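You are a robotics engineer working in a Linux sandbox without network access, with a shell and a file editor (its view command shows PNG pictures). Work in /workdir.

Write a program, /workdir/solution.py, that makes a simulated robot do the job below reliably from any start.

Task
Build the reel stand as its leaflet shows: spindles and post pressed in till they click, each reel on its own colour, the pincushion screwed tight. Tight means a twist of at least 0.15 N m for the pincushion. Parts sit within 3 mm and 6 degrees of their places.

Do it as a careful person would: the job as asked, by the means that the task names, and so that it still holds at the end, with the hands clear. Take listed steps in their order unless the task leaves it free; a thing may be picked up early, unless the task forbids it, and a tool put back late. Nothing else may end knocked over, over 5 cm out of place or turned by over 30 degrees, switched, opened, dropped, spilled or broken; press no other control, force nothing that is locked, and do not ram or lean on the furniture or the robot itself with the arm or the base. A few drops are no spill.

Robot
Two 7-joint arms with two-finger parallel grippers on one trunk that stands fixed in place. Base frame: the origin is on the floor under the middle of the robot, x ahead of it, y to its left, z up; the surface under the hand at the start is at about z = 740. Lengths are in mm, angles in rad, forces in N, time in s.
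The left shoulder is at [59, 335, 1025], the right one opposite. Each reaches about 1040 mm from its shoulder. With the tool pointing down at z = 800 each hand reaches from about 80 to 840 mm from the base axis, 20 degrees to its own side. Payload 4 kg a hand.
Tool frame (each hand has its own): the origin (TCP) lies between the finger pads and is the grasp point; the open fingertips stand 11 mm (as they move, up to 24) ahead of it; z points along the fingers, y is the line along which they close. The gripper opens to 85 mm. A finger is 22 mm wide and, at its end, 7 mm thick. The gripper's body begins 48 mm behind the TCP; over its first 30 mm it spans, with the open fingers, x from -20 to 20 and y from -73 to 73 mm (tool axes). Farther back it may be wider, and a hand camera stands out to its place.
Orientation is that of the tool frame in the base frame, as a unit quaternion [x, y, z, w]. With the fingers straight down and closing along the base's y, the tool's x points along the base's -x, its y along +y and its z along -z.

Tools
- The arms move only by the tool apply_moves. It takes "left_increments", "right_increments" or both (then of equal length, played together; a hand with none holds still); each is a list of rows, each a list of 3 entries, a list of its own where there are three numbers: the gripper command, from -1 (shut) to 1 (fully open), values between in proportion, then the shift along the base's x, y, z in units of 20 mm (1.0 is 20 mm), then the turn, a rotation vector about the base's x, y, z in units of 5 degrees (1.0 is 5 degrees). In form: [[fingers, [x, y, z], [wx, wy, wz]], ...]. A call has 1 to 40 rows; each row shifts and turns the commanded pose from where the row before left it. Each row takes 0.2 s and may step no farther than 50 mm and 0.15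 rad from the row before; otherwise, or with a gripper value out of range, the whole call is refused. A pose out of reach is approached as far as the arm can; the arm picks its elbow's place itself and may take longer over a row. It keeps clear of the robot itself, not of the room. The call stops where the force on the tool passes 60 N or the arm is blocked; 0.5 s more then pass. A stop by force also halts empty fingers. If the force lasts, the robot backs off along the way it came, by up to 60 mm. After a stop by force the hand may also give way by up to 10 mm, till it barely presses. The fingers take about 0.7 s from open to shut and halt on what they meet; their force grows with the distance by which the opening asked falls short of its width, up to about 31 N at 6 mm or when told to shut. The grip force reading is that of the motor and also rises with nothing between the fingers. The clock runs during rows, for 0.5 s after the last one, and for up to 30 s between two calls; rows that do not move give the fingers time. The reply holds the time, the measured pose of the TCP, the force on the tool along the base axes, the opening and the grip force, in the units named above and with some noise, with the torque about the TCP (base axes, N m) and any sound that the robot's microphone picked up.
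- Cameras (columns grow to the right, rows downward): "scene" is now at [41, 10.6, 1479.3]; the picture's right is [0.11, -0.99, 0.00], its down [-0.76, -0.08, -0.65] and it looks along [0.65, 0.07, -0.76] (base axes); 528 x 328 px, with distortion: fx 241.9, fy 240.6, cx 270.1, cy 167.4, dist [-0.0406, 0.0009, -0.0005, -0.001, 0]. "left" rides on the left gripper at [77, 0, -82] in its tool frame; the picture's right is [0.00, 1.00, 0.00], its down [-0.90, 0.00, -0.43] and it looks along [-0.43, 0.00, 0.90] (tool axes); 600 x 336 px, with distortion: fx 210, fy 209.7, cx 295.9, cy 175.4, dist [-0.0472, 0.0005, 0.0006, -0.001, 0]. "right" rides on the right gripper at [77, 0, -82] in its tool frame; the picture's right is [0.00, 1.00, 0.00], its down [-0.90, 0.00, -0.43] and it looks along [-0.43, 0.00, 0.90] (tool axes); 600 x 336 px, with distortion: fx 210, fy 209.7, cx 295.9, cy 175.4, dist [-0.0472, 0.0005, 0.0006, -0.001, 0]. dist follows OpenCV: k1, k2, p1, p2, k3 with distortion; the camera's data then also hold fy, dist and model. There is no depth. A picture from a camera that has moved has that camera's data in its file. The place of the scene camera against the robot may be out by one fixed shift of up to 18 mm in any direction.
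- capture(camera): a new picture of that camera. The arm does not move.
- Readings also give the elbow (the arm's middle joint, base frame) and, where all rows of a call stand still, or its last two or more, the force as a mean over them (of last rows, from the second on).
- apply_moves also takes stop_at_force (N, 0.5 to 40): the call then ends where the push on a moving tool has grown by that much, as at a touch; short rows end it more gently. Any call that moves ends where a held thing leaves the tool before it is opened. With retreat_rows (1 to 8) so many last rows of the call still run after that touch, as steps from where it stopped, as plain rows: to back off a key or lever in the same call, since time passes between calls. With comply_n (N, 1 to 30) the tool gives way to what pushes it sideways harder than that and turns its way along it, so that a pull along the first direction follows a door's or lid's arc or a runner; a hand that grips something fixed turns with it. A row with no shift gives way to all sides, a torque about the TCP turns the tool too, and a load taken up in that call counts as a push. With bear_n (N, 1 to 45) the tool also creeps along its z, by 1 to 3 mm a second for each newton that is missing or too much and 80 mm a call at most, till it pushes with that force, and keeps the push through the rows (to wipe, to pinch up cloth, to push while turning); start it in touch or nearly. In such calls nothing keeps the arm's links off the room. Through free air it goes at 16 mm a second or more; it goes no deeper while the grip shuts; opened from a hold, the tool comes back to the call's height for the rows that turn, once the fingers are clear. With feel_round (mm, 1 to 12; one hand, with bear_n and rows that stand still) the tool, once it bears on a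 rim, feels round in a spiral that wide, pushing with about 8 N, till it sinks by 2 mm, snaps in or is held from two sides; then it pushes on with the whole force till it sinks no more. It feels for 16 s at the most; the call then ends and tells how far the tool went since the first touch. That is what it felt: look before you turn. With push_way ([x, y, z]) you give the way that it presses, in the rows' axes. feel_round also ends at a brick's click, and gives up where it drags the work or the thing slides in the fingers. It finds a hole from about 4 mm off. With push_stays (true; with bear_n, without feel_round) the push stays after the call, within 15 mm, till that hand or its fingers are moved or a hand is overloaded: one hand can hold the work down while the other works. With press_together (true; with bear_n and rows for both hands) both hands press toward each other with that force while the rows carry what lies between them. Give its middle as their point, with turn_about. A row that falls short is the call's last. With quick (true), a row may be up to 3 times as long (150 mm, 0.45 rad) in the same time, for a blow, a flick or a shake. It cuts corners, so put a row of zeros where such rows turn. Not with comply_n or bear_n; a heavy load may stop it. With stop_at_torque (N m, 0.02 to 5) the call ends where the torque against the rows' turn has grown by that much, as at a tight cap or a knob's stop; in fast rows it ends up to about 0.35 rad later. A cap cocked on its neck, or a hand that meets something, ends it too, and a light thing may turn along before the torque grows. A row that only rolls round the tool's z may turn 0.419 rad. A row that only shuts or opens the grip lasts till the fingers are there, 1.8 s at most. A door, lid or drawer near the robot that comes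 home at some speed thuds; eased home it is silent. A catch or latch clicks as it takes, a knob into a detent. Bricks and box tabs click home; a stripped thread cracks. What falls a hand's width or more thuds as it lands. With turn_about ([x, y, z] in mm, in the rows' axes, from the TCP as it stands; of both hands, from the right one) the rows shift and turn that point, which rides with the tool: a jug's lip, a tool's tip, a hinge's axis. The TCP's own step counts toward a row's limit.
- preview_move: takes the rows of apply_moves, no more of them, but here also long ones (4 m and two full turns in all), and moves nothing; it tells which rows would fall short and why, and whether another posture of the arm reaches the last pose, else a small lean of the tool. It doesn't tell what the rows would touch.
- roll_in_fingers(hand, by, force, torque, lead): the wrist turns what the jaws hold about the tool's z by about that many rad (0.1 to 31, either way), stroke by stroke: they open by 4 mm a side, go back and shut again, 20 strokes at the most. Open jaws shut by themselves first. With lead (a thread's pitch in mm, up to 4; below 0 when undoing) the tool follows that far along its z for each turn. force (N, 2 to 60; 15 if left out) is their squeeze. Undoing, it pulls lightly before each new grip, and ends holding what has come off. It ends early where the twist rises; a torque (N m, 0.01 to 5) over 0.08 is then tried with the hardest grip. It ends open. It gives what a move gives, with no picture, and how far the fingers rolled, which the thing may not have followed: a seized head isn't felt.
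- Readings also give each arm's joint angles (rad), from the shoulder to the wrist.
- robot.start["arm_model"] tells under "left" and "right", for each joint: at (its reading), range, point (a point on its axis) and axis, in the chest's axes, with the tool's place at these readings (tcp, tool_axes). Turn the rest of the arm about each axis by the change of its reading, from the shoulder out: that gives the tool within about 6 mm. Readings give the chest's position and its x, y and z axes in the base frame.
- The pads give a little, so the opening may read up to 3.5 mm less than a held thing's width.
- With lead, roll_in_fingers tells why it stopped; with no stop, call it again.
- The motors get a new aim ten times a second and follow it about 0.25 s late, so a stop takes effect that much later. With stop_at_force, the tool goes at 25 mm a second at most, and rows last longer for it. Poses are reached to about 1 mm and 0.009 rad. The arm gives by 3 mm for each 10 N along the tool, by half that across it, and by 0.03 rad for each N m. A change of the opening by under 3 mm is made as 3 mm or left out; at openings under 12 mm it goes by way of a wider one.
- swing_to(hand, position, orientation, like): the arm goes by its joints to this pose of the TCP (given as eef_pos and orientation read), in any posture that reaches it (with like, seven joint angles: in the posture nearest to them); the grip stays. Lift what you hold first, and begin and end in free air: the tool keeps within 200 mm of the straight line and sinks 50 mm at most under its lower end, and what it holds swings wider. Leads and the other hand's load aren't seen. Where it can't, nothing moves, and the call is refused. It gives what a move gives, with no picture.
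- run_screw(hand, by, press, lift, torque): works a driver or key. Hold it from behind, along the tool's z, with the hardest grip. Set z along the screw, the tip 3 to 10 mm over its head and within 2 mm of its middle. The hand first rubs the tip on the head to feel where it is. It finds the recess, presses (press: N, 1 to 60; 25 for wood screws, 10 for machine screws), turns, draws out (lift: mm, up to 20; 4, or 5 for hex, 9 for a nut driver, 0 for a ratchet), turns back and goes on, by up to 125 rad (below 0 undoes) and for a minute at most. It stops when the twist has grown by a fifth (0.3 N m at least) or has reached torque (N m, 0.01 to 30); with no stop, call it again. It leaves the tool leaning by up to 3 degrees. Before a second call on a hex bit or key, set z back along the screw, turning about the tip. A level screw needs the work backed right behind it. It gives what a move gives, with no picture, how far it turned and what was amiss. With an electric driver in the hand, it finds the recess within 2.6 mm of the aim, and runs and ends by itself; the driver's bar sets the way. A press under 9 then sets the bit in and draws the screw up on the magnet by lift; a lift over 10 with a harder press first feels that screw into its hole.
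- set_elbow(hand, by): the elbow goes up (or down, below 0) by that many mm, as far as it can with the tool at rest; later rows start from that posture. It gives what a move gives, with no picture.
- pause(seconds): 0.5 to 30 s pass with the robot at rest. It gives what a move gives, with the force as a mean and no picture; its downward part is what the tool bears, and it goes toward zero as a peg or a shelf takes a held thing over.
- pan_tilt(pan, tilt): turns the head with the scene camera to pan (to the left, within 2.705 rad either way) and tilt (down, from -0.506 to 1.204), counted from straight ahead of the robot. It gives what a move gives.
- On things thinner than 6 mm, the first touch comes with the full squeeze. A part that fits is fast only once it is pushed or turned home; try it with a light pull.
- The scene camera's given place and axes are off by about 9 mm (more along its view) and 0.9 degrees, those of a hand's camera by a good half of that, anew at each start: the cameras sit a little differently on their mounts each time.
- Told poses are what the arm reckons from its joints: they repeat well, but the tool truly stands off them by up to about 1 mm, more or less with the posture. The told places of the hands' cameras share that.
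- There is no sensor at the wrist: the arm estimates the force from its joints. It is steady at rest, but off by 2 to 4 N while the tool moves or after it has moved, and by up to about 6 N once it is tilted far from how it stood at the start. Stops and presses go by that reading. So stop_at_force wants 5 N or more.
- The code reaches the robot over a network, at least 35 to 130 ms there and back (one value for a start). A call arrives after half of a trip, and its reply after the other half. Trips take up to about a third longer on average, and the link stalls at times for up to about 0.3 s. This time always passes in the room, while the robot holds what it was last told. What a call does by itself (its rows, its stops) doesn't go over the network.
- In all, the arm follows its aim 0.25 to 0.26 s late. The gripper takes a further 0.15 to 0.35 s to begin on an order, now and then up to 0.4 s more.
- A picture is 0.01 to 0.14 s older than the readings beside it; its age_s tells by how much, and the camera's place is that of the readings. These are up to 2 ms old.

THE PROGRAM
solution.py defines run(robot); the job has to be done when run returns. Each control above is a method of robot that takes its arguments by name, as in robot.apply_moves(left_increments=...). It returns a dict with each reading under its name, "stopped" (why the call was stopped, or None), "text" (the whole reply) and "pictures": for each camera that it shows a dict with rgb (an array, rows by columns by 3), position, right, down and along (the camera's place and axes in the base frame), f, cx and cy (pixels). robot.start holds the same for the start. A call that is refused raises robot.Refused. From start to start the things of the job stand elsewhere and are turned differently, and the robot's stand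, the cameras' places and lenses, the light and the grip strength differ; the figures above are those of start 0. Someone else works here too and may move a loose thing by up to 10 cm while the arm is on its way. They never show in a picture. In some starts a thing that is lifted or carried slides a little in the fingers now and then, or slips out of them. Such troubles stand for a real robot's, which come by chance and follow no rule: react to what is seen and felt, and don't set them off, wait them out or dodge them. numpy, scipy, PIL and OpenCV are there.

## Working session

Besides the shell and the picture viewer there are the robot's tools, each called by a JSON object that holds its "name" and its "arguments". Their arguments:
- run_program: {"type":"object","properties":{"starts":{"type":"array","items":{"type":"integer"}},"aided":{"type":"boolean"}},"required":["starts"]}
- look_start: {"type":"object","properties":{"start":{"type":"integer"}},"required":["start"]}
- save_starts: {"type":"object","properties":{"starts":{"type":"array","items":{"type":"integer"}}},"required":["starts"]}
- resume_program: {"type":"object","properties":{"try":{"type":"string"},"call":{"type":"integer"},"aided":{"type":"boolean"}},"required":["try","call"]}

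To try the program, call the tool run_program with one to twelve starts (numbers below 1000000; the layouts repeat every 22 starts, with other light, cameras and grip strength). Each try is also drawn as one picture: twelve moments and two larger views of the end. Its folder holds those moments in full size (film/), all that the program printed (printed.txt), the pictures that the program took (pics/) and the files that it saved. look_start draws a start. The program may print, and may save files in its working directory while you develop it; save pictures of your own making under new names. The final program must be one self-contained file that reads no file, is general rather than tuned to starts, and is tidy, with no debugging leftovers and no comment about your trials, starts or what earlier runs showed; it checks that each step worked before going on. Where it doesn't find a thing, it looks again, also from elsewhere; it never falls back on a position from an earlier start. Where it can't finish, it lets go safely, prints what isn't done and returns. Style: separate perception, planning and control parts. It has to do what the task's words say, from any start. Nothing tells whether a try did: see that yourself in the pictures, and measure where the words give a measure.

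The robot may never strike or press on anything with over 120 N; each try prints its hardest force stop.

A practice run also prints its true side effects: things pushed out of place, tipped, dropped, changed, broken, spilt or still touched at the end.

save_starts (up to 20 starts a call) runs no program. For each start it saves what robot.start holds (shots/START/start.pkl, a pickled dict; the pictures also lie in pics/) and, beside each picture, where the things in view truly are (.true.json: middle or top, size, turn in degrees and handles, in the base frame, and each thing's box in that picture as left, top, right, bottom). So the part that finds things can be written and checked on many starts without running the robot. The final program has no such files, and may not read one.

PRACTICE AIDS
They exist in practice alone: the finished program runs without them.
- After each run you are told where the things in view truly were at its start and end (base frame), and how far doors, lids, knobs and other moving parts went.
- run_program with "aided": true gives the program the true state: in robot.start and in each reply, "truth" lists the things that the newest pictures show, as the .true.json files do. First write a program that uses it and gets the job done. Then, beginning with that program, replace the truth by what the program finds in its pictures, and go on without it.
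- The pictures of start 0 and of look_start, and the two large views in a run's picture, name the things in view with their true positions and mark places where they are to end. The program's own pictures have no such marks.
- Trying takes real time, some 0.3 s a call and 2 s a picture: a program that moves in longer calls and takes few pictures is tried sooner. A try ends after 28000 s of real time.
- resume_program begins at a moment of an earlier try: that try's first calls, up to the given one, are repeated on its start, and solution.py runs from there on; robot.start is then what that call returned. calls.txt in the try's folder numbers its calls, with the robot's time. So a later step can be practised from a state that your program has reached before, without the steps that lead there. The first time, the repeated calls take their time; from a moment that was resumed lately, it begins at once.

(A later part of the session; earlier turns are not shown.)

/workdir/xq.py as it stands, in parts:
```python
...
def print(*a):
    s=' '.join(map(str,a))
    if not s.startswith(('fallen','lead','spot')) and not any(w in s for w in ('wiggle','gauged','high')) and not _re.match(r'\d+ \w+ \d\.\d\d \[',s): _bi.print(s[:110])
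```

View /workdir/runs/066_start8800/film.png

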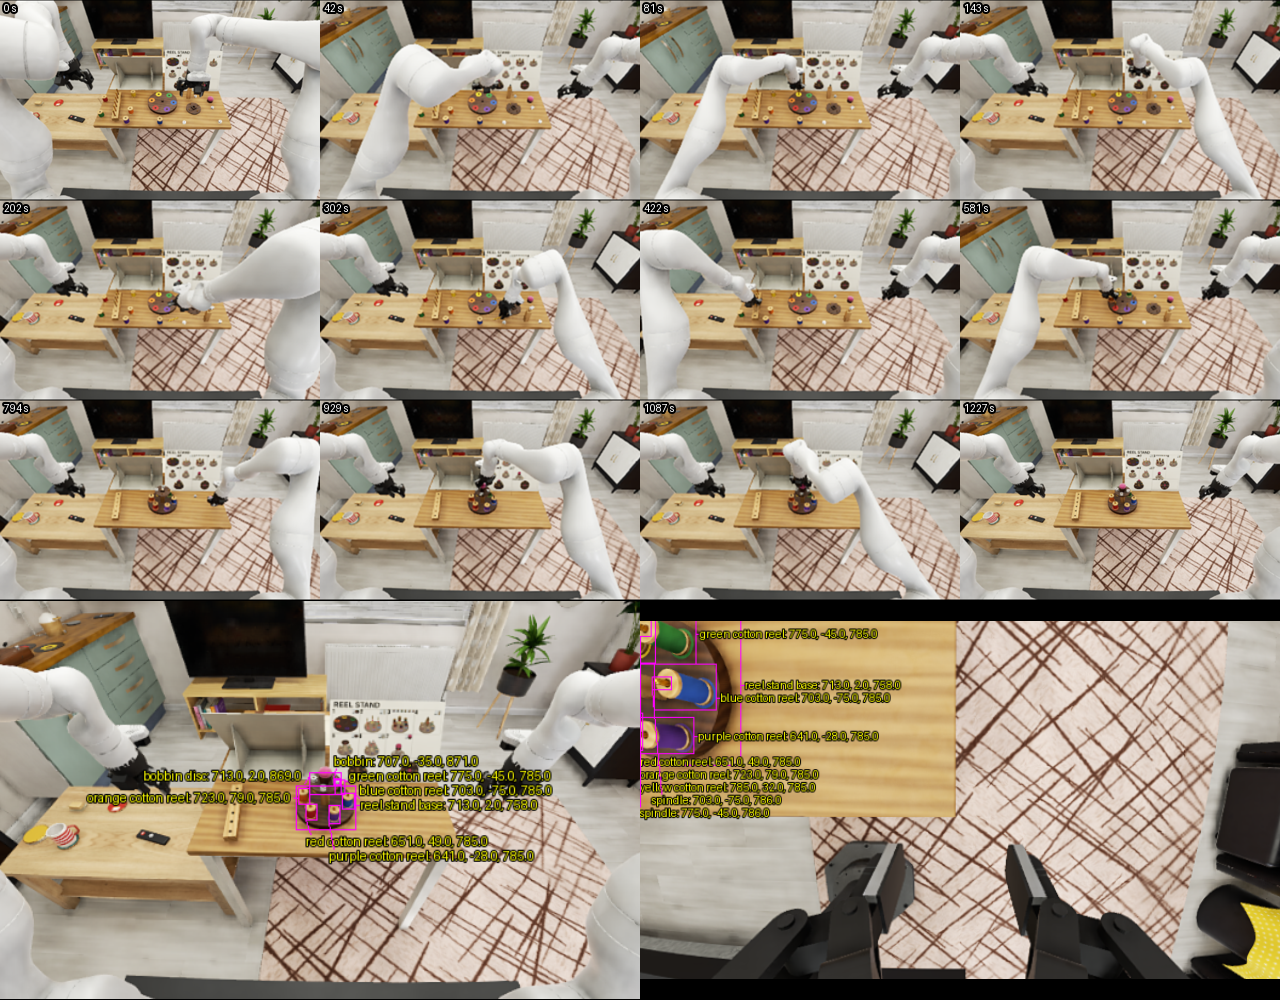

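```bash
cd /workdir && cat src/b_view.py; grep -n -B3 -A3 "^def overlap" solution.py; grep -n -i "start [0-9]\|trial\|earlier\|practice\|truth" solution.py; md5sum solution.py
```

```text
# ======================================================================================
# Perception: pictures, edges and the fitting of outlines
# ======================================================================================

WOOD = np.array([0.75, 0.57, 0.34])
CHANNELS = {
    "any": lambda rgb: rgb,
    "light": lambda rgb: rgb.mean(-1, keepdims=True),
    "dark": lambda rgb: -rgb.mean(-1, keepdims=True),
    "blue": lambda rgb: rgb[..., 2:],
    "brass": lambda rgb: -rgb[..., 2:],
    "green": lambda rgb: rgb[..., 1:2],
    "yellow": lambda rgb: rgb[..., 1:2] - rgb[..., 2:],
    "vivid": lambda rgb: np.ptp(rgb, axis=-1, keepdims=True),
    "dull": lambda rgb: -np.ptp(rgb, axis=-1, keepdims=True),
    "pink": lambda rgb: np.minimum(rgb[..., :1] + rgb[..., 2:] - 2 * rgb[..., 1:2], 0.25),
    "wood": lambda rgb: -np.linalg.norm(rgb - WOOD, axis=-1, keepdims=True),
}


class View:
    """A hand camera's picture with the pose of the tool that carried it."""

    def __init__(self, picture, tool, opening, mount):
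        self.tool, self.opening = tool, opening
        axes = np.array([picture["right"], picture["down"], picture["along"]], float).T
        self.told = Pose(np.array(picture["position"], float), Rotation.from_matrix(axes))
        self.focal = np.array([picture["f"], picture.get("fy", picture["f"])])
        self.centre = np.array([picture["cx"], picture["cy"]])
        self.dist = np.array(picture.get("dist", np.zeros(5)), float)
        self.rgb = cv2.GaussianBlur(np.asarray(picture["rgb"], np.float32) / 255, (0, 0), 0.6)
        self.set_mount(mount)
        self.balance()

    def set_mount(self, mount):
        """Corrects the camera's told pose by a shift and a turn in its own axes."""
        self.camera = self.told * Pose(mount[:3], Rotation.from_rotvec(mount[3:]))
        self.axes = self.camera.rot.as_matrix()
        self.__dict__.pop("free", None)

    @cached_property
    def free(self):
        """1 where the picture isn't covered by the hand, else 0."""
        free = np.pad(np.ones(np.subtract(self.rgb.shape[:2], 4), np.float32), 2)
        for link in finger_blocks(self.opening) + [block((0, -40, 40, -60), (35, -40, 40, -66), (3, 9, 2))]:
            hull = cv2.convexHull(self.project(self.tool(link)).round().astype(np.int32))
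            cv2.fillConvexPoly(free, hull, 0)
        return free

    def balance(self):
        """Takes out exposure and colour cast by the wood of the table."""
        pixels = self.project(plane(np.arange(520, 840, 5), np.arange(-450, 450, 5), TABLE_Z))
        rgb = self.sample(pixels)[self.sample(pixels, self.free) > 0.5] + 1e-3
        green, blue = rgb[:, 1] / rgb[:, 0], rgb[:, 2] / rgb[:, 0]
        wood = rgb[(abs(green - 0.76) < 0.14) & (abs(blue - 0.45) < 0.17) & (rgb[:, 0] > 0.35)]
        if len(wood) > 100:
            self.rgb *= (WOOD / np.median(wood, 0)).astype(np.float32)

    def project(self, points):
        local = (points - self.camera.pos) @ self.axes
        depth = np.maximum(local[..., 2], 1)
        x, y = local[..., 0] / depth, local[..., 1] / depth
        r2 = np.minimum(x * x + y * y, 5)
        k1, k2, p1, p2, k3 = self.dist
        gain = 1 + r2 * (k1 + r2 * (k2 + r2 * k3))
        bent = np.stack([x * gain + 2 * p1 * x * y + p2 * (r2 + 2 * x * x),
                         y * gain + 2 * p2 * x * y + p1 * (r2 + 2 * y * y)], -1)
        return bent * self.focal + self.centre

    def sample(self, pixels, image=None):
        image = self.rgb if image is None else image
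        pixels = np.clip(pixels, -9, 9999).astype(np.float32)
        grid = pixels if pixels.ndim == 3 else pixels.reshape(-1, 1, 2)
        values = cv2.remap(image, grid, None, cv2.INTER_LINEAR)
        return values.reshape(pixels.shape[:-1] + image.shape[2:])

    def shows(self, points, things=()):
        """Which of the points are in the picture and behind neither a finger nor a thing."""
        seen = self.sample(self.project(points), self.free) > 0.9
        for thing in things:
            seen &= ~thing.hides(points, self.camera.pos)
        return seen


def plane(xs, ys, z):
    return np.stack(np.broadcast_arrays(xs[:, None], ys[None, :], z), -1).astype(float)


@dataclass
class Edge:
    """Points along an outline. Seen from above, the channel is higher to the left of it."""
    points: np.ndarray
    tangents: np.ndarray
    channel: str = "any"
    reach: float = np.inf

    def seen_from(self, eye):
        return self


@dataclass
class Dome:
    """The outline of an upright spheroid, which depends on where it is seen from."""
    radius: float
    rise: float
    z: float
    channel: str

    def seen_from(self, eye):
        half = np.array([self.radius, self.radius, self.rise])
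        eye = (eye - self.z * UP) / half
        away = np.linalg.norm(eye)
        facing = tipping(eye)
        rim = circle(np.sqrt(1 - away ** -2), 1 / away)
        return Edge(facing.apply(rim.points) * half + self.z * UP, facing.apply(rim.tangents), self.channel)


@dataclass
class Flank:
    """One side of a cylinder's outline, or of a band that spreads less far round toward the eye."""
    radius: float
    low: float
    high: float
    side: int
    channel: str
    spread: float

    def seen_from(self, eye):
        spread = min(np.arccos(min(self.radius / np.hypot(*eye[:2]), 1)), np.radians(self.spread))
        foot = self.radius * heading(np.degrees(np.arctan2(eye[1], eye[0]) + self.side * spread))
        return line(*[foot + self.low * UP, foot + self.high * UP][::self.side], self.channel, 12)


def flanks(radius, low, high, channel="any", spread=90):
    return [Flank(radius, low, high, side, channel, spread) for side in (1, -1)]


def circle(radius, z, channel="any", at=(0, 0, 0), count=36):
    angles = np.arange(count) * 360.0 / count
    points = np.add(at, radius * heading(angles) + z * UP)
    return Edge(points, heading(angles + 90), channel, radius)


def line(start, end, channel="any", count=8):
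    start, span = np.array(start, float), np.subtract(end, start)
    points = start + np.linspace(0.12, 0.88, count)[:, None] * span
    return Edge(points, np.tile(span / np.linalg.norm(span), (count, 1)), channel)


def corners(half, z):
    return np.array([[1, -1, 0], [1, 1, 0], [-1, 1, 0], [-1, -1, 0]]) * half + z * UP


def square(half, z, channel="any", count=8):
    ends = corners(half, z)
    return [line(ends[k - 1], ends[k], channel, count) for k in range(4)]


def uprights(half, low, high, count=10):
    return [line(a, b, count=count) for a, b in zip(corners(half, low), corners(half, high))]


def in_sight(view, edges, pose, things):
    """The stretches of the edges that the view shows."""
    eye = pose.inv()(view.camera.pos)
    edges = [edge.seen_from(eye) for edge in edges]
    seen = view.shows(pose(np.vstack([edge.points for edge in edges])), things)
    parts = np.split(seen, np.cumsum([len(edge.points) for edge in edges])[:-1])
    return [replace(edge, points=edge.points[part], tangents=edge.tangents[part])
            for edge, part in zip(edges, parts) if part.any()]


def normals(view, points, tangents):
    """Pixels of the points and the directions, in the picture, to the right of the edge."""
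    pixels = view.project(points)
    along = view.project(points + 0.1 * tangents) - pixels
    along /= np.linalg.norm(along, axis=-1, keepdims=True) + 1e-9
    return pixels, np.stack([-along[..., 1], along[..., 0]], -1)


def contrast(view, pixels, across, channel):
    """The step in the channel across an edge at these pixels."""
    step = CHANNELS[channel](view.sample(pixels - across)) \
        - CHANNELS[channel](view.sample(pixels + across))
    return np.linalg.norm(step, axis=-1) / np.sqrt(3) if channel == "any" else step[..., 0]


def trace(view, edges, pose, reach):
    """Finds each edge point in the picture, up to reach mm across the edge."""
    found = []
    for edge in edges:
        points = pose(edge.points)
        pixels, across = normals(view, points, pose.rot.apply(edge.tangents))
        scale = view.focal[0] / np.linalg.norm(points.mean(0) - view.camera.pos)
        span = max(1.5, min(reach, edge.reach) * scale)
        steps = np.arange(-np.ceil(2 * span), np.ceil(2 * span) + 1) / 2
        probes = pixels[:, None] + across[:, None] * steps[:, None]
        strength = contrast(view, probes, across[:, None], edge.channel)
        left, mid, right = strength[:, :-2], strength[:, 1:-1], strength[:, 2:]
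        peaks = np.where((mid >= left) & (mid > right), np.maximum(mid, 0), 0)
        best = (peaks * np.exp(-0.7 * (steps[1:-1] / span) ** 2)).argmax(1)
        left, mid, right, peak = (a[np.arange(len(best)), best] for a in (left, mid, right, peaks))
        shift = 0.25 * (right - left) / np.maximum(2 * mid - left - right, 1e-6)
        offset = steps[1:-1][best] + np.clip(shift, -0.25, 0.25)
        found.append((edge.points, pixels + across * offset[:, None], across,
                      np.clip((peak - 0.012) / 0.06, 0, 1)))
    return [np.concatenate(column) for column in zip(*found)]


def play(shift=(0, 0, 0), swing=(0, 0, 0), axes=Rotation.identity()):
    """The ways a pose may be off: expected shifts and turns along and about the axes."""
    ways = np.kron(np.eye(2), axes.as_matrix().T) * np.r_[shift, np.radians(swing)][:, None]
    return ways[ways.any(1)]


def fit(views, edges, pose, ways, reach, things=(), kind=None, pivot=None):
    """Moves a pose till its edges lie on those in the views.

    Gives the pose and the share of the visible edge points that were met.
    """
    pivot = pose.pos if pivot is None else pivot

    def moved(x):
        twist = x @ ways
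        return pose.turned(Rotation.from_rotvec(twist[3:]), pivot).shifted(twist[:3])

    def misses(x, traces):
        now = moved(x)
        return np.concatenate([((view.project(now(points)) - pixels) * across).sum(1)
                               for view, (points, pixels, across, _) in traces])

    x = np.zeros(len(ways))
    for span, spread in ((reach, 2.0), (reach / 2, 1.0), (reach / 4, 0.6), (0, 0.5)):
        now = moved(x)
        hiding = list(things) + ([Thing(kind, now)] if kind else [])
        seen = [(view, in_sight(view, edges, now, hiding)) for view in views]
        traces = [(view, trace(view, part, now, span)) for view, part in seen if part]
        if sum(len(found[0]) for _, found in traces) < 8:
            return pose, 0.0
        strength = np.concatenate([found[3] for _, found in traces])
        for _ in range(5):
            miss = misses(x, traces)
            slope = np.stack([misses(x + 1e-3 * e, traces) - miss for e in np.eye(len(x))], 1) * 1e3
            weight = strength / (1 + (miss / spread) ** 2) / spread ** 2
            x = x - np.linalg.solve(slope.T * weight @ slope + np.eye(len(x)),
                                    slope.T * weight @ miss + x)
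    return moved(x), float(np.mean(strength * (abs(misses(x, traces)) < 1)))


def edge_scores(views, edges, pose, shifts, things=(), kind=None):
    """How well the edges meet the views for each of many shifts of the pose."""
    total, count = np.zeros(len(shifts)), 0
    hiding = list(things) + ([Thing(kind, pose)] if kind else [])
    for view in views:
        for edge in in_sight(view, edges, pose, hiding):
            points = pose(edge.points) + shifts[:, None]
            pixels, across = normals(view, points, pose.rot.apply(edge.tangents))
            total += np.clip(contrast(view, pixels, across, edge.channel), -0.1, 0.1).sum(1)
            count += len(edge.points)
    return 10 * total / max(count, 8)


def around(reach, step=1.0):
    """Level shifts on a grid."""
    steps = np.arange(-reach, reach + step / 2, step)
    return plane(steps, steps, 0).reshape(-1, 3)


925-    return things[:count]
926-
927-
928:def overlap(thing, other):
929-    return other.distance(thing.middle if thing.lies else thing.pose(8 * UP)) < 0.6 * thing.radius
930-
931-
da6ffd713f1f33f3d0b779a9095acb70  solution.py
```

{"name": "run_program", "arguments": {"starts": [8812,8813,8814,8815,8816,8817,8818,8819,8820,8821,8822,8823]}}

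```text
start 8812: the program ran to its end; ended at 1001 s after 707 calls; force stops 0; side effects: none; picture: runs/067_start8812/film.png
truly, at the start (base frame, mm): reel stand base middle [713.0, -68.0, 758.0], turned -95.0 degrees; red cotton reel middle [637.0, 88.0, 763.0], turned -99.0 degrees; orange cotton reel middle [559.0, 4.0, 763.0], turned 135.0 degrees; yellow cotton reel middle [763.0, 370.0, 763.0], turned 58.0 degrees; green cotton reel middle [622.0, 236.0, 763.0], turned 60.0 degrees; blue cotton reel middle [593.0, 169.0, 763.0], turned -29.0 degrees; purple cotton reel middle [738.0, 115.0, 763.0], turned -14.0 degrees; bobbin disc middle [679.0, -274.0, 752.0], turned -22.0 degrees; bobbin middle [550.0, -266.0, 746.0], turned 107.0 degrees; bobbin middle [683.0, -417.0, 746.0], turned 122.0 degrees; bobbin middle [816.0, -327.0, 746.0], turned -160.0 degrees; bobbin middle [569.0, -351.0, 746.0], turned -55.0 degrees; spindle middle [595.0, 300.0, 783.0], turned -90.0 degrees; spindle middle [635.0, 300.0, 783.0], turned -90.0 degrees; spindle middle [675.0, 300.0, 783.0], turned -90.0 degrees; spindle middle [715.0, 300.0, 783.0], turned -90.0 degrees
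truly, at the end (base frame, mm): reel stand base middle [716.0, -67.0, 758.0], turned -96.0 degrees; red cotton reel middle [652.0, -21.0, 785.0], turned -107.0 degrees; orange cotton reel middle [723.0, 11.0, 785.0], turned 142.0 degrees; yellow cotton reel middle [788.0, -35.0, 785.0], turned 28.0 degrees; green cotton reel middle [778.0, -112.0, 785.0], turned 47.0 degrees; blue cotton reel middle [708.0, -144.0, 785.0], turned -55.0 degrees; purple cotton reel middle [644.0, -98.0, 785.0], turned -33.0 degrees; bobbin disc middle [716.0, -66.0, 869.0], turned -5.0 degrees; bobbin middle [753.0, -70.0, 871.0], turned 111.0 degrees; bobbin middle [712.0, -104.0, 871.0], turned -172.0 degrees; bobbin middle [678.0, -63.0, 871.0], turned -148.0 degrees; bobbin middle [719.0, -29.0, 871.0], turned 14.0 degrees; spindle middle [787.0, -35.0, 786.0], turned -113.0 degrees; spindle middle [779.0, -112.0, 786.0], turned -118.0 degrees; spindle middle [724.0, 11.0, 786.0], turned -112.0 degrees; spindle middle [708.0, -144.0, 786.0], turned -124.0 degrees
Looking again: the reel isn't where it was

start 8813: the program ran to its end; ended at 1013 s after 733 calls; force stops 0; side effects: none; picture: runs/067_start8813/film.png
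truly, at the start (base frame, mm): reel stand base middle [701.0, 84.0, 758.0], turned -89.0 degrees; red cotton reel middle [587.0, 291.0, 763.0], turned -6.0 degrees; orange cotton reel middle [582.0, -88.0, 763.0], turned -25.0 degrees; yellow cotton reel middle [734.0, 307.0, 763.0], turned -62.0 degrees; green cotton reel middle [709.0, 231.0, 763.0], turned -176.0 degrees; blue cotton reel middle [666.0, 291.0, 763.0], turned -110.0 degrees; purple cotton reel middle [803.0, 242.0, 763.0], turned -113.0 degrees; bobbin disc middle [606.0, -228.0, 752.0], turned -69.0 degrees; bobbin middle [678.0, -106.0, 746.0], turned -44.0 degrees; bobbin middle [576.0, -325.0, 746.0], turned -164.0 degrees; bobbin middle [692.0, -54.0, 746.0], turned 94.0 degrees; bobbin middle [766.0, -186.0, 746.0], turned -154.0 degrees; spindle middle [557.0, 444.0, 783.0], turned -97.0 degrees; spindle middle [597.0, 439.0, 783.0], turned -97.0 degrees; spindle middle [636.0, 435.0, 783.0], turned -97.0 degrees; spindle middle [676.0, 430.0, 783.0], turned -97.0 degrees
truly, at the end (base frame, mm): reel stand base middle [700.0, 84.0, 758.0], turned -89.0 degrees; red cotton reel middle [632.0, 121.0, 785.0], turned -21.0 degrees; orange cotton reel middle [699.0, 161.0, 785.0], turned -11.0 degrees; yellow cotton reel middle [767.0, 123.0, 785.0], turned -76.0 degrees; green cotton reel middle [767.0, 45.0, 785.0], turned 172.0 degrees; blue cotton reel middle [701.0, 5.0, 785.0], turned -132.0 degrees; purple cotton reel middle [633.0, 43.0, 785.0], turned -136.0 degrees; bobbin disc middle [700.0, 84.0, 869.0], turned -89.0 degrees; bobbin middle [700.0, 46.0, 871.0], turned 7.0 degrees; bobbin middle [737.0, 84.0, 871.0], turned -144.0 degrees; bobbin middle [699.0, 121.0, 871.0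], turned 136.0 degrees; bobbin middle [662.0, 83.0, 871.0], turned -141.0 degrees; spindle middle [768.0, 46.0, 786.0], turned -132.0 degrees; spindle middle [767.0, 124.0, 786.0], turned -125.0 degrees; spindle middle [701.0, 6.0, 786.0], turned -134.0 degrees; spindle middle [699.0, 162.0, 786.0], turned -120.0 degrees
Looking again: the reel isn't where it was

start 8814: the program ran to its end; ended at 950 s after 705 calls; force stops 0; side effects: none; picture: runs/067_start8814/film.png
truly, at the start (base frame, mm): reel stand base middle [684.0, 26.0, 758.0], turned 174.0 degrees; red cotton reel middle [580.0, 187.0, 763.0], turned 131.0 degrees; orange cotton reel middle [712.0, 198.0, 763.0], turned -77.0 degrees; yellow cotton reel middle [718.0, 286.0, 763.0], turned 56.0 degrees; green cotton reel middle [655.0, 199.0, 763.0], turned -174.0 degrees; blue cotton reel middle [733.0, 408.0, 763.0], turned 7.0 degrees; purple cotton reel middle [628.0, 285.0, 763.0], turned -92.0 degrees; bobbin disc middle [634.0, -254.0, 752.0], turned 94.0 degrees; bobbin middle [838.0, -311.0, 746.0], turned 162.0 degrees; bobbin middle [839.0, -398.0, 746.0], turned 96.0 degrees; bobbin middle [647.0, -407.0, 746.0], turned 86.0 degrees; bobbin middle [597.0, -163.0, 746.0], turned 92.0 degrees; spindle middle [595.0, 350.0, 783.0], turned -90.0 degrees; spindle middle [635.0, 350.0, 783.0], turned -90.0 degrees; spindle middle [675.0, 350.0, 783.0], turned -90.0 degrees; spindle middle [715.0, 350.0, 783.0], turned -90.0 degrees
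truly, at the end (base frame, mm): reel stand base middle [683.0, 27.0, 758.0], turned 173.0 degrees; red cotton reel middle [729.0, 90.0, 785.0], turned 126.0 degrees; orange cotton reel middle [761.0, 18.0, 785.0], turned -89.0 degrees; yellow cotton reel middle [714.0, -45.0, 785.0], turned 18.0 degrees; green cotton reel middle [636.0, -35.0, 785.0], turned 164.0 degrees; blue cotton reel middle [606.0, 37.0, 785.0], turned -71.0 degrees; purple cotton reel middle [653.0, 99.0, 785.0], turned -109.0 degrees; bobbin disc middle [683.0, 27.0, 869.0], turned 82.0 degrees; bobbin middle [678.0, -10.0, 871.0], turned -142.0 degrees; bobbin middle [646.0, 33.0, 871.0], turned 127.0 degrees; bobbin middle [688.0, 65.0, 871.0], turned 165.0 degrees; bobbin middle [720.0, 22.0, 871.0], turned 83.0 degrees; spindle middle [760.0, 18.0, 786.0], turned -117.0 degrees; spindle middle [730.0, 89.0, 786.0], turned -113.0 degrees; spindle middle [713.0, -45.0, 786.0], turned -123.0 degrees; spindle middle [652.0, 99.0, 786.0], turned -114.0 degrees
Looking again: the bobbin has left the fingers

start 8815: the program ran to its end; ended at 1058 s after 763 calls; force stops 0; side effects: none; picture: runs/067_start8815/film.png
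truly, at the start (base frame, mm): reel stand base middle [687.0, -16.0, 758.0], turned -94.0 degrees; red cotton reel middle [776.0, 260.0, 763.0], turned -171.0 degrees; orange cotton reel middle [521.0, 17.0, 763.0], turned 59.0 degrees; yellow cotton reel middle [591.0, 404.0, 763.0], turned -141.0 degrees; green cotton reel middle [597.0, 160.0, 763.0], turned 26.0 degrees; blue cotton reel middle [728.0, 199.0, 763.0], turned 4.0 degrees; purple cotton reel middle [793.0, 187.0, 763.0], turned -115.0 degrees; bobbin disc middle [677.0, -224.0, 752.0], turned -163.0 degrees; bobbin middle [795.0, -335.0, 746.0], turned 9.0 degrees; bobbin middle [720.0, -339.0, 746.0], turned -70.0 degrees; bobbin middle [644.0, -353.0, 746.0], turned 2.0 degrees; bobbin middle [711.0, -392.0, 746.0], turned 94.0 degrees; spindle middle [577.0, 321.0, 783.0], turned -90.0 degrees; spindle middle [617.0, 320.0, 783.0], turned -90.0 degrees; spindle middle [657.0, 320.0, 783.0], turned -90.0 degrees; spindle middle [697.0, 320.0, 783.0], turned -90.0 degrees
truly, at the end (base frame, mm): reel stand base middle [686.0, -15.0, 758.0], turned -95.0 degrees; red cotton reel middle [623.0, 29.0, 785.0], turned -153.0 degrees; orange cotton reel middle [693.0, 62.0, 785.0], turned 72.0 degrees; yellow cotton reel middle [757.0, 19.0, 785.0], turned -173.0 degrees; green cotton reel middle [751.0, -60.0, 785.0], turned 15.0 degrees; blue cotton reel middle [681.0, -94.0, 785.0], turned -19.0 degrees; purple cotton reel middle [617.0, -49.0, 785.0], turned -139.0 degrees; bobbin disc middle [686.0, -15.0, 869.0], turned 175.0 degrees; bobbin middle [683.0, -53.0, 871.0], turned 62.0 degrees; bobbin middle [649.0, -12.0, 871.0], turned -74.0 degrees; bobbin middle [724.0, -18.0, 871.0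], turned 18.0 degrees; bobbin middle [689.0, 22.0, 871.0], turned 169.0 degrees; spindle middle [757.0, 18.0, 786.0], turned -114.0 degrees; spindle middle [751.0, -60.0, 786.0], turned -97.0 degrees; spindle middle [693.0, 62.0, 786.0], turned -93.0 degrees; spindle middle [680.0, -93.0, 786.0], turned -124.0 degrees
Looking again: the bobbin has left the fingers

start 8816: the program ran to its end; ended at 931 s after 688 calls; force stops 0; side effects: none; picture: runs/067_start8816/film.png
truly, at the start (base frame, mm): reel stand base middle [711.0, -46.0, 758.0], turned -87.0 degrees; red cotton reel middle [775.0, 215.0, 763.0], turned -59.0 degrees; orange cotton reel middle [555.0, -54.0, 763.0], turned 76.0 degrees; yellow cotton reel middle [639.0, 112.0, 763.0], turned 8.0 degrees; green cotton reel middle [633.0, 183.0, 763.0], turned 58.0 degrees; blue cotton reel middle [566.0, 187.0, 763.0], turned 64.0 degrees; purple cotton reel middle [772.0, 128.0, 763.0], turned -141.0 degrees; bobbin disc middle [660.0, -313.0, 752.0], turned -117.0 degrees; bobbin middle [558.0, -206.0, 746.0], turned -124.0 degrees; bobbin middle [697.0, -424.0, 746.0], turned -42.0 degrees; bobbin middle [762.0, -354.0, 746.0], turned -84.0 degrees; bobbin middle [771.0, -423.0, 746.0], turned -163.0 degrees; spindle middle [586.0, 338.0, 783.0], turned -99.0 degrees; spindle middle [626.0, 332.0, 783.0], turned -99.0 degrees; spindle middle [665.0, 325.0, 783.0], turned -99.0 degrees; spindle middle [705.0, 319.0, 783.0], turned -99.0 degrees
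truly, at the end (base frame, mm): reel stand base middle [713.0, -44.0, 758.0], turned -87.0 degrees; red cotton reel middle [643.0, -9.0, 785.0], turned -79.0 degrees; orange cotton reel middle [709.0, 34.0, 785.0], turned 75.0 degrees; yellow cotton reel middle [778.0, -2.0, 785.0], turned 3.0 degrees; green cotton reel middle [782.0, -80.0, 785.0], turned 45.0 degrees; blue cotton reel middle [717.0, -122.0, 785.0], turned 45.0 degrees; purple cotton reel middle [647.0, -86.0, 785.0], turned -160.0 degrees; bobbin disc middle [713.0, -44.0, 869.0], turned -86.0 degrees; bobbin middle [750.0, -41.0, 871.0], turned -114.0 degrees; bobbin middle [715.0, -82.0, 871.0], turned 27.0 degrees; bobbin middle [709.0, -7.0, 871.0], turned -36.0 degrees; bobbin middle [675.0, -47.0, 871.0], turned -131.0 degrees; spindle middle [782.0, -79.0, 786.0], turned -131.0 degrees; spindle middle [778.0, -1.0, 786.0], turned -127.0 degrees; spindle middle [717.0, -122.0, 786.0], turned -134.0 degrees; spindle middle [708.0, 34.0, 786.0], turned -125.0 degrees

start 8817: the program ran to its end; ended at 935 s after 674 calls; force stops 0; side effects: none; picture: runs/067_start8817/film.png
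truly, at the start (base frame, mm): reel stand base middle [689.0, -23.0, 758.0], turned 172.0 degrees; red cotton reel middle [608.0, 175.0, 763.0], turned -52.0 degrees; orange cotton reel middle [778.0, 236.0, 763.0], turned 77.0 degrees; yellow cotton reel middle [530.0, 191.0, 763.0], turned 97.0 degrees; green cotton reel middle [743.0, 420.0, 763.0], turned -174.0 degrees; blue cotton reel middle [643.0, 289.0, 763.0], turned -9.0 degrees; purple cotton reel middle [708.0, 159.0, 763.0], turned -152.0 degrees; bobbin disc middle [567.0, -249.0, 752.0], turned 127.0 degrees; bobbin middle [803.0, -299.0, 746.0], turned 120.0 degrees; bobbin middle [724.0, -360.0, 746.0], turned 89.0 degrees; bobbin middle [688.0, -268.0, 746.0], turned 82.0 degrees; bobbin middle [748.0, -291.0, 746.0], turned -161.0 degrees; spindle middle [602.0, 362.0, 783.0], turned -89.0 degrees; spindle middle [642.0, 362.0, 783.0], turned -89.0 degrees; spindle middle [682.0, 363.0, 783.0], turned -89.0 degrees; spindle middle [722.0, 363.0, 783.0], turned -89.0 degrees
truly, at the end (base frame, mm): reel stand base middle [689.0, -23.0, 758.0], turned 172.0 degrees; red cotton reel middle [738.0, 38.0, 785.0], turned -60.0 degrees; orange cotton reel middle [767.0, -33.0, 785.0], turned 57.0 degrees; yellow cotton reel middle [720.0, -95.0, 785.0], turned 80.0 degrees; green cotton reel middle [641.0, -86.0, 785.0], turned 101.0 degrees; blue cotton reel middle [612.0, -12.0, 785.0], turned -37.0 degrees; purple cotton reel middle [659.0, 48.0, 785.0], turned -163.0 degrees; bobbin disc middle [690.0, -23.0, 869.0], turned 82.0 degrees; bobbin middle [653.0, -18.0, 871.0], turned 126.0 degrees; bobbin middle [695.0, 14.0, 871.0], turned 160.0 degrees; bobbin middle [727.0, -28.0, 871.0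], turned 91.0 degrees; bobbin middle [684.0, -61.0, 871.0], turned -112.0 degrees; spindle middle [767.0, -34.0, 786.0], turned -121.0 degrees; spindle middle [737.0, 38.0, 786.0], turned -117.0 degrees; spindle middle [719.0, -95.0, 786.0], turned -126.0 degrees; spindle middle [660.0, 49.0, 786.0], turned -118.0 degrees

start 8818: the program ran to its end; ended at 1006 s after 698 calls; force stops 0; side effects: none; picture: runs/067_start8818/film.png
truly, at the start (base frame, mm): reel stand base middle [627.0, -54.0, 758.0], turned 91.0 degrees; red cotton reel middle [697.0, 138.0, 763.0], turned 133.0 degrees; orange cotton reel middle [553.0, 135.0, 763.0], turned 83.0 degrees; yellow cotton reel middle [554.0, 280.0, 763.0], turned 92.0 degrees; green cotton reel middle [788.0, 138.0, 763.0], turned -36.0 degrees; blue cotton reel middle [754.0, 220.0, 763.0], turned 0.0 degrees; purple cotton reel middle [729.0, 297.0, 763.0], turned -72.0 degrees; bobbin disc middle [655.0, -246.0, 752.0], turned -111.0 degrees; bobbin middle [704.0, -376.0, 746.0], turned -56.0 degrees; bobbin middle [773.0, -373.0, 746.0], turned 103.0 degrees; bobbin middle [559.0, -400.0, 746.0], turned -59.0 degrees; bobbin middle [606.0, -360.0, 746.0], turned -108.0 degrees; spindle middle [556.0, 373.0, 783.0], turned -86.0 degrees; spindle middle [596.0, 376.0, 783.0], turned -86.0 degrees; spindle middle [636.0, 379.0, 783.0], turned -86.0 degrees; spindle middle [676.0, 381.0, 783.0], turned -86.0 degrees
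truly, at the end (base frame, mm): reel stand base middle [627.0, -51.0, 758.0], turned 91.0 degrees; red cotton reel middle [695.0, -88.0, 785.0], turned 117.0 degrees; orange cotton reel middle [628.0, -130.0, 785.0], turned 66.0 degrees; yellow cotton reel middle [560.0, -92.0, 785.0], turned 64.0 degrees; green cotton reel middle [559.0, -14.0, 785.0], turned -55.0 degrees; blue cotton reel middle [625.0, 26.0, 785.0], turned -18.0 degrees; purple cotton reel middle [693.0, -11.0, 785.0], turned -100.0 degrees; bobbin disc middle [627.0, -51.0, 869.0], turned -89.0 degrees; bobbin middle [626.0, -14.0, 871.0], turned 17.0 degrees; bobbin middle [589.0, -53.0, 871.0], turned 134.0 degrees; bobbin middle [664.0, -51.0, 871.0], turned -26.0 degrees; bobbin middle [628.0, -89.0, 871.0], turned -44.0 degrees; spindle middle [695.0, -89.0, 786.0], turned -124.0 degrees; spindle middle [694.0, -11.0, 786.0], turned -119.0 degrees; spindle middle [628.0, -129.0, 786.0], turned -130.0 degrees; spindle middle [626.0, 27.0, 786.0], turned -119.0 degrees
Looking again: the reel isn't where it was

start 8819: the program ran to its end; ended at 996 s after 717 calls; force stops 0; side effects: none; picture: runs/067_start8819/film.png
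truly, at the start (base frame, mm): reel stand base middle [729.0, -118.0, 758.0], turned -93.0 degrees; red cotton reel middle [578.0, 318.0, 763.0], turned -129.0 degrees; orange cotton reel middle [602.0, 74.0, 763.0], turned -4.0 degrees; yellow cotton reel middle [697.0, 28.0, 763.0], turned -174.0 degrees; green cotton reel middle [699.0, 136.0, 763.0], turned -86.0 degrees; blue cotton reel middle [784.0, 311.0, 763.0], turned -58.0 degrees; purple cotton reel middle [571.0, -65.0, 763.0], turned -81.0 degrees; bobbin disc middle [568.0, -377.0, 752.0], turned 111.0 degrees; bobbin middle [746.0, -259.0, 746.0], turned -179.0 degrees; bobbin middle [554.0, -281.0, 746.0], turned 10.0 degrees; bobbin middle [668.0, -272.0, 746.0], turned -12.0 degrees; bobbin middle [791.0, -354.0, 746.0], turned -112.0 degrees; spindle middle [573.0, 243.0, 783.0], turned -88.0 degrees; spindle middle [613.0, 244.0, 783.0], turned -88.0 degrees; spindle middle [653.0, 246.0, 783.0], turned -88.0 degrees; spindle middle [693.0, 247.0, 783.0], turned -88.0 degrees
truly, at the end (base frame, mm): reel stand base middle [733.0, -118.0, 758.0], turned -93.0 degrees; red cotton reel middle [668.0, -75.0, 785.0], turned -163.0 degrees; orange cotton reel middle [736.0, -40.0, 785.0], turned -9.0 degrees; yellow cotton reel middle [802.0, -82.0, 785.0], turned 177.0 degrees; green cotton reel middle [798.0, -160.0, 785.0], turned -118.0 degrees; blue cotton reel middle [730.0, -196.0, 785.0], turned -135.0 degrees; purple cotton reel middle [664.0, -154.0, 785.0], turned -91.0 degrees; bobbin disc middle [733.0, -118.0, 869.0], turned 88.0 degrees; bobbin middle [731.0, -156.0, 871.0], turned -160.0 degrees; bobbin middle [770.0, -119.0, 871.0], turned 21.0 degrees; bobbin middle [734.0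, -80.0, 871.0], turned 44.0 degrees; bobbin middle [695.0, -117.0, 871.0], turned -91.0 degrees; spindle middle [802.0, -82.0, 786.0], turned -107.0 degrees; spindle middle [798.0, -160.0, 786.0], turned -113.0 degrees; spindle middle [736.0, -40.0, 786.0], turned -107.0 degrees; spindle middle [729.0, -196.0, 786.0], turned -118.0 degrees
Looking again: the reel isn't where it was

start 8820: the program ran to its end; ended at 1001 s after 690 calls; force stops 0; side effects: none; picture: runs/067_start8820/film.png
truly, at the start (base frame, mm): reel stand base middle [719.0, 61.0, 758.0], turned -85.0 degrees; red cotton reel middle [747.0, 271.0, 763.0], turned -88.0 degrees; orange cotton reel middle [562.0, 204.0, 763.0], turned -110.0 degrees; yellow cotton reel middle [803.0, 461.0, 763.0], turned -174.0 degrees; green cotton reel middle [568.0, 61.0, 763.0], turned -7.0 degrees; blue cotton reel middle [650.0, 312.0, 763.0], turned -146.0 degrees; purple cotton reel middle [580.0, 280.0, 763.0], turned -113.0 degrees; bobbin disc middle [721.0, -270.0, 752.0], turned 87.0 degrees; bobbin middle [626.0, -336.0, 746.0], turned -156.0 degrees; bobbin middle [738.0, -353.0, 746.0], turned -165.0 degrees; bobbin middle [617.0, -151.0, 746.0], turned 5.0 degrees; bobbin middle [566.0, -140.0, 746.0], turned -92.0 degrees; spindle middle [595.0, 400.0, 783.0], turned -90.0 degrees; spindle middle [635.0, 400.0, 783.0], turned -90.0 degrees; spindle middle [675.0, 400.0, 783.0], turned -90.0 degrees; spindle middle [715.0, 400.0, 783.0], turned -90.0 degrees
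truly, at the end (base frame, mm): reel stand base middle [720.0, 61.0, 758.0], turned -85.0 degrees; red cotton reel middle [649.0, 93.0, 785.0], turned -105.0 degrees; orange cotton reel middle [713.0, 138.0, 785.0], turned -113.0 degrees; yellow cotton reel middle [784.0, 106.0, 785.0], turned 130.0 degrees; green cotton reel middle [790.0, 29.0, 785.0], turned -1.0 degrees; blue cotton reel middle [727.0, -17.0, 785.0], turned -172.0 degrees; purple cotton reel middle [656.0, 15.0, 785.0], turned -135.0 degrees; bobbin disc middle [720.0, 61.0, 869.0], turned 95.0 degrees; bobbin middle [716.0, 99.0, 871.0], turned -82.0 degrees; bobbin middle [682.0, 58.0, 871.0], turned -132.0 degrees; bobbin middle [722.0, 23.0, 871.0], turned 54.0 degrees; bobbin middle [757.0, 64.0, 871.0], turned -91.0 degrees; spindle middle [790.0, 28.0, 786.0], turned -121.0 degrees; spindle middle [783.0, 106.0, 786.0], turned -115.0 degrees; spindle middle [727.0, -17.0, 786.0], turned -124.0 degrees; spindle middle [712.0, 139.0, 786.0], turned -112.0 degrees

start 8821: the program ran to its end; ended at 951 s after 689 calls; force stops 0; side effects: none; picture: runs/067_start8821/film.png
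truly, at the start (base frame, mm): reel stand base middle [704.0, -13.0, 758.0], turned -89.0 degrees; red cotton reel middle [806.0, 360.0, 763.0], turned -126.0 degrees; orange cotton reel middle [548.0, -62.0, 763.0], turned 128.0 degrees; yellow cotton reel middle [766.0, 224.0, 763.0], turned -138.0 degrees; green cotton reel middle [715.0, 138.0, 763.0], turned -18.0 degrees; blue cotton reel middle [622.0, 190.0, 763.0], turned 85.0 degrees; purple cotton reel middle [782.0, 148.0, 763.0], turned -74.0 degrees; bobbin disc middle [653.0, -260.0, 752.0], turned -95.0 degrees; bobbin middle [611.0, -354.0, 746.0], turned 134.0 degrees; bobbin middle [547.0, -122.0, 746.0], turned -103.0 degrees; bobbin middle [594.0, -451.0, 746.0], turned -31.0 degrees; bobbin middle [695.0, -466.0, 746.0], turned -6.0 degrees; spindle middle [595.0, 300.0, 783.0], turned -90.0 degrees; spindle middle [635.0, 300.0, 783.0], turned -90.0 degrees; spindle middle [675.0, 300.0, 783.0], turned -90.0 degrees; spindle middle [715.0, 300.0, 783.0], turned -90.0 degrees
truly, at the end (base frame, mm): reel stand base middle [707.0, -14.0, 758.0], turned -89.0 degrees; red cotton reel middle [639.0, 23.0, 785.0], turned 171.0 degrees; orange cotton reel middle [705.0, 64.0, 785.0], turned 131.0 degrees; yellow cotton reel middle [774.0, 26.0, 785.0], turned -153.0 degrees; green cotton reel middle [776.0, -52.0, 785.0], turned -30.0 degrees; blue cotton reel middle [708.0, -92.0, 785.0], turned 67.0 degrees; purple cotton reel middle [640.0, -56.0, 785.0], turned -94.0 degrees; bobbin disc middle [707.0, -14.0, 869.0], turned -89.0 degrees; bobbin middle [707.0, 24.0, 871.0], turned -155.0 degrees; bobbin middle [744.0, -14.0, 871.0], turned -102.0 degrees; bobbin middle [708.0, -52.0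, 871.0], turned 44.0 degrees; bobbin middle [669.0, -15.0, 871.0], turned 35.0 degrees; spindle middle [775.0, -52.0, 786.0], turned -113.0 degrees; spindle middle [773.0, 26.0, 786.0], turned -110.0 degrees; spindle middle [709.0, -92.0, 786.0], turned -120.0 degrees; spindle middle [705.0, 64.0, 786.0], turned -101.0 degrees

start 8822: the program ran to its end; ended at 942 s after 696 calls; force stops 0; side effects: none; picture: runs/067_start8822/film.png
truly, at the start (base frame, mm): reel stand base middle [714.0, 2.0, 758.0], turned -97.0 degrees; red cotton reel middle [730.0, 418.0, 763.0], turned 61.0 degrees; orange cotton reel middle [625.0, 213.0, 763.0], turned -164.0 degrees; yellow cotton reel middle [786.0, 221.0, 763.0], turned 83.0 degrees; green cotton reel middle [592.0, 404.0, 763.0], turned 150.0 degrees; blue cotton reel middle [544.0, 16.0, 763.0], turned -12.0 degrees; purple cotton reel middle [546.0, 228.0, 763.0], turned 125.0 degrees; bobbin disc middle [666.0, -214.0, 752.0], turned 122.0 degrees; bobbin middle [673.0, -348.0, 746.0], turned -139.0 degrees; bobbin middle [546.0, -139.0, 746.0], turned 64.0 degrees; bobbin middle [784.0, -243.0, 746.0], turned -34.0 degrees; bobbin middle [554.0, -372.0, 746.0], turned -103.0 degrees; spindle middle [578.0, 307.0, 783.0], turned -83.0 degrees; spindle middle [618.0, 312.0, 783.0], turned -83.0 degrees; spindle middle [658.0, 316.0, 783.0], turned -83.0 degrees; spindle middle [698.0, 321.0, 783.0], turned -83.0 degrees
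truly, at the end (base frame, mm): reel stand base middle [713.0, 2.0, 758.0], turned -97.0 degrees; red cotton reel middle [651.0, 49.0, 785.0], turned 27.0 degrees; orange cotton reel middle [723.0, 79.0, 785.0], turned -174.0 degrees; yellow cotton reel middle [785.0, 31.0, 785.0], turned 70.0 degrees; green cotton reel middle [776.0, -46.0, 785.0], turned 115.0 degrees; blue cotton reel middle [703.0, -76.0, 785.0], turned -12.0 degrees; purple cotton reel middle [641.0, -28.0, 785.0], turned 103.0 degrees; bobbin disc middle [713.0, 2.0, 869.0], turned 84.0 degrees; bobbin middle [709.0, -35.0, 871.0], turned -83.0 degrees; bobbin middle [750.0, -2.0, 871.0], turned 58.0 degrees; bobbin middle [676.0, 6.0, 871.0], turned -13.0 degrees; bobbin middle [717.0, 39.0, 871.0], turned -41.0 degrees; spindle middle [785.0, 32.0, 786.0], turned -101.0 degrees; spindle middle [775.0, -45.0, 786.0], turned -108.0 degrees; spindle middle [723.0, 79.0, 786.0], turned -102.0 degrees; spindle middle [703.0, -75.0, 786.0], turned -112.0 degrees

start 8823: the program ran to its end; ended at 956 s after 681 calls; force stops 0; side effects: none; picture: runs/067_start8823/film.png
truly, at the start (base frame, mm): reel stand base middle [700.0, 0.0, 758.0], turned -90.0 degrees; red cotton reel middle [659.0, 289.0, 763.0], turned 42.0 degrees; orange cotton reel middle [757.0, 171.0, 763.0], turned 98.0 degrees; yellow cotton reel middle [572.0, 290.0, 763.0], turned -67.0 degrees; green cotton reel middle [556.0, 76.0, 763.0], turned -171.0 degrees; blue cotton reel middle [727.0, 267.0, 763.0], turned -147.0 degrees; purple cotton reel middle [589.0, 212.0, 763.0], turned -155.0 degrees; bobbin disc middle [618.0, -287.0, 752.0], turned 83.0 degrees; bobbin middle [692.0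, -382.0, 746.0], turned 41.0 degrees; bobbin middle [659.0, -168.0, 746.0], turned 75.0 degrees; bobbin middle [763.0, -205.0, 746.0], turned -56.0 degrees; bobbin middle [552.0, -134.0, 746.0], turned 122.0 degrees; spindle middle [595.0, 391.0, 783.0], turned -88.0 degrees; spindle middle [635.0, 392.0, 783.0], turned -88.0 degrees; spindle middle [675.0, 393.0, 783.0], turned -88.0 degrees; spindle middle [715.0, 394.0, 783.0], turned -88.0 degrees
truly, at the end (base frame, mm): reel stand base middle [701.0, -1.0, 758.0], turned -91.0 degrees; red cotton reel middle [635.0, 38.0, 785.0], turned 18.0 degrees; orange cotton reel middle [703.0, 76.0, 785.0], turned 90.0 degrees; yellow cotton reel middle [770.0, 37.0, 785.0], turned -86.0 degrees; green cotton reel middle [769.0, -41.0, 785.0], turned -165.0 degrees; blue cotton reel middle [700.0, -79.0, 785.0], turned -174.0 degrees; purple cotton reel middle [634.0, -40.0, 785.0], turned -170.0 degrees; bobbin disc middle [701.0, -1.0, 869.0], turned 89.0 degrees; bobbin middle [701.0, -39.0, 871.0], turned 99.0 degrees; bobbin middle [702.0, 37.0, 871.0], turned 130.0 degrees; bobbin middle [664.0, 0.0, 871.0], turned -38.0 degrees; bobbin middle [739.0, -1.0, 871.0], turned 117.0 degrees; spindle middle [769.0, 37.0, 786.0], turned -118.0 degrees; spindle middle [768.0, -41.0, 786.0], turned -125.0 degrees; spindle middle [702.0, 77.0, 786.0], turned -116.0 degrees; spindle middle [700.0, -79.0, 786.0], turned -126.0 degrees
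truly, parts that move: cream bake box right side turns from 90 (shut) to 0 (open) degrees: -0 at the start, -0 to -0 on the way, -0 at the end
```

```bash
cd /workdir && python - <<'EOF'
import numpy as np,cv2,glob
D={8812:((716,-67,-96),[(652,-21),(723,11),(788,-35),(778,-112),(708,-144),(644,-98)]),
8813:((700,84,-89),[(632,121),(699,161),(767,123),(767,45),(701,5),(633,43)]),
8814:((683,27,173),[(729,90),(761,18),(714,-45),(636,-35),(606,37),(653,99)]),
8815:((686,-15,-95),[(623,29),(693,62),(757,19),(751,-60),(681,-94),(617,-49)]),
8816:((713,-44,-87),[(643,-9),(709,34),(778,-2),(782,-80),(717,-122),(647,-86)]),
8817:((689,-23,172),[(738,38),(767,-33),(720,-95),(641,-86),(612,-12),(659,48)]),
8818:((627,-51,91),[(695,-88),(628,-130),(560,-92),(559,-14),(625,26),(693,-11)]),
8819:((733,-118,-93),[(668,-75),(736,-40),(802,-82),(798,-160),(730,-196),(664,-154)]),
8820:((720,61,-85),[(649,93),(713,138),(784,106),(790,29),(727,-17),(656,15)]),
8821:((707,-14,-89),[(639,23),(705,64),(774,26),(776,-52),(708,-92),(640,-56)]),
8822:((713,2,-97),[(651,49),(723,79),(785,31),(776,-46),(703,-76),(641,-28)]),
8823:((701,-1,-91),[(635,38),(703,76),(770,37),(769,-41),(700,-79),(634,-40)])}
for s,((x,y,a),R) in D.items():
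    t=np.radians(a+240-60*np.arange(6)); want=np.c_[x+78*np.cos(t),y+78*np.sin(t)]
    print(s,'worst reel off its ring',np.linalg.norm(want-R,axis=1).max().round(1))
print(sorted(glob.glob('runs/067_start8812/film/*'))[-4:], len(glob.glob('runs/067_start8812/pics/*.png')))
ims=[]
for s in D:
    f=sorted(glob.glob(f'runs/067_start{s}/film/*'))
    im=cv2.imread([p for p in f if p.endswith(('png','jpg'))][-1]); h,w=im.shape[:2]
    if s==8812: print(im.shape)
    c=im[int(.33*h):int(.68*h),int(.33*w):int(.70*w)]
    c=cv2.resize(c,(400,240),interpolation=cv2.INTER_CUBIC); cv2.putText(c,str(s),(3,16),0,0.6,(0,0,255),2); ims.append(c)
cv2.imwrite('v/a.png',np.vstack([np.hstack(ims[i:i+3]) for i in range(0,12,3)]))
EOF
cat runs/067_start88*/printed.txt | sort | uniq -c; cmp solution.py runs/067_start8812/solution.py && echo same
```

```text
8812 worst reel off its ring 1.4
8813 worst reel off its ring 1.7
8814 worst reel off its ring 1.2
8815 worst reel off its ring 2.2
8816 worst reel off its ring 0.8
8817 worst reel off its ring 1.8
8818 worst reel off its ring 1.2
8819 worst reel off its ring 1.1
8820 worst reel off its ring 1.3
8821 worst reel off its ring 1.8
8822 worst reel off its ring 1.5
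8823 worst reel off its ring 1.7
['runs/067_start8812/film/08_615s.png', 'runs/067_start8812/film/09_759s.png', 'runs/067_start8812/film/10_888s.png', 'runs/067_start8812/film/11_1001s.png'] 98
(400, 640, 3)
      2 Looking again: the bobbin has left the fingers
      4 Looking again: the reel isn't where it was
same
```

View /workdir/v/a.png

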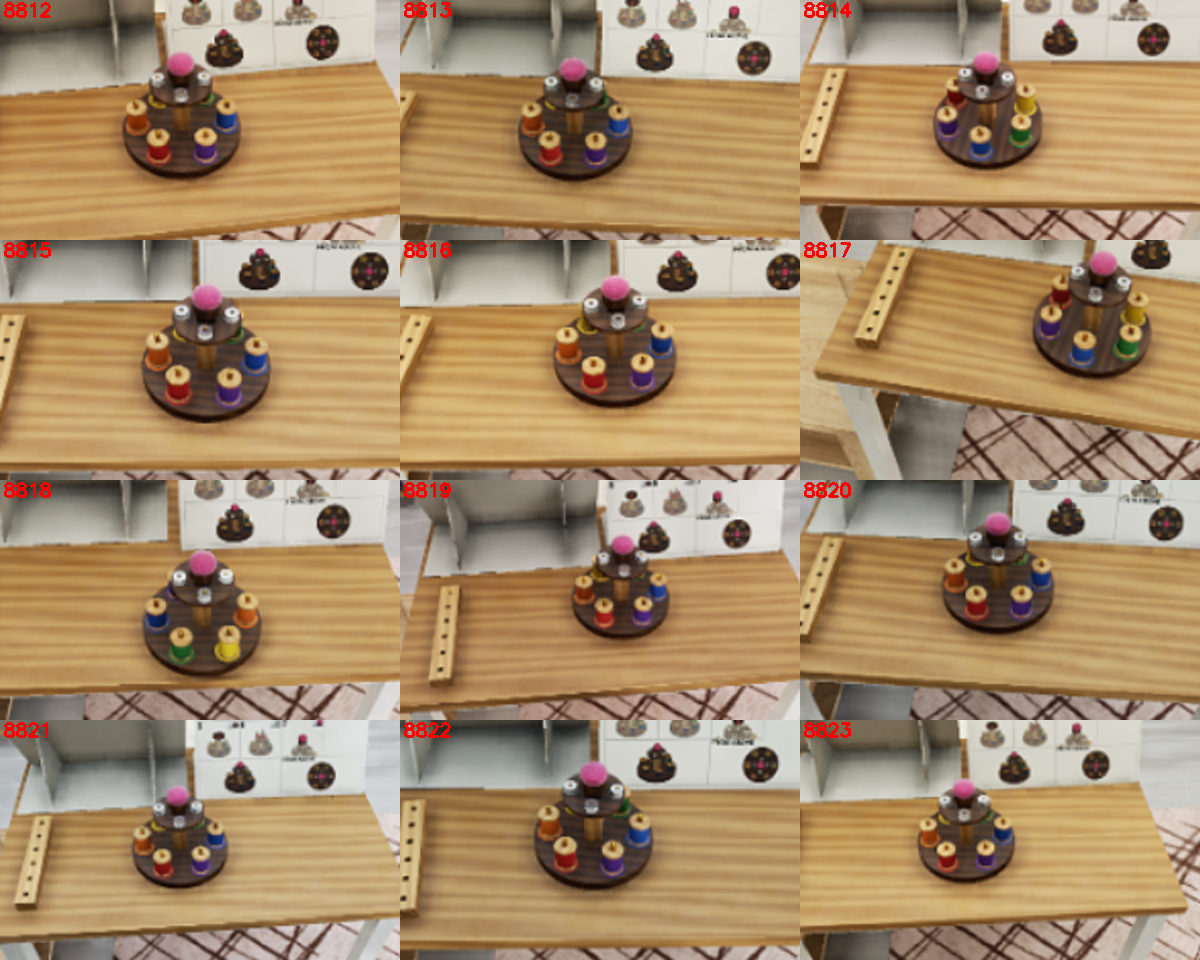

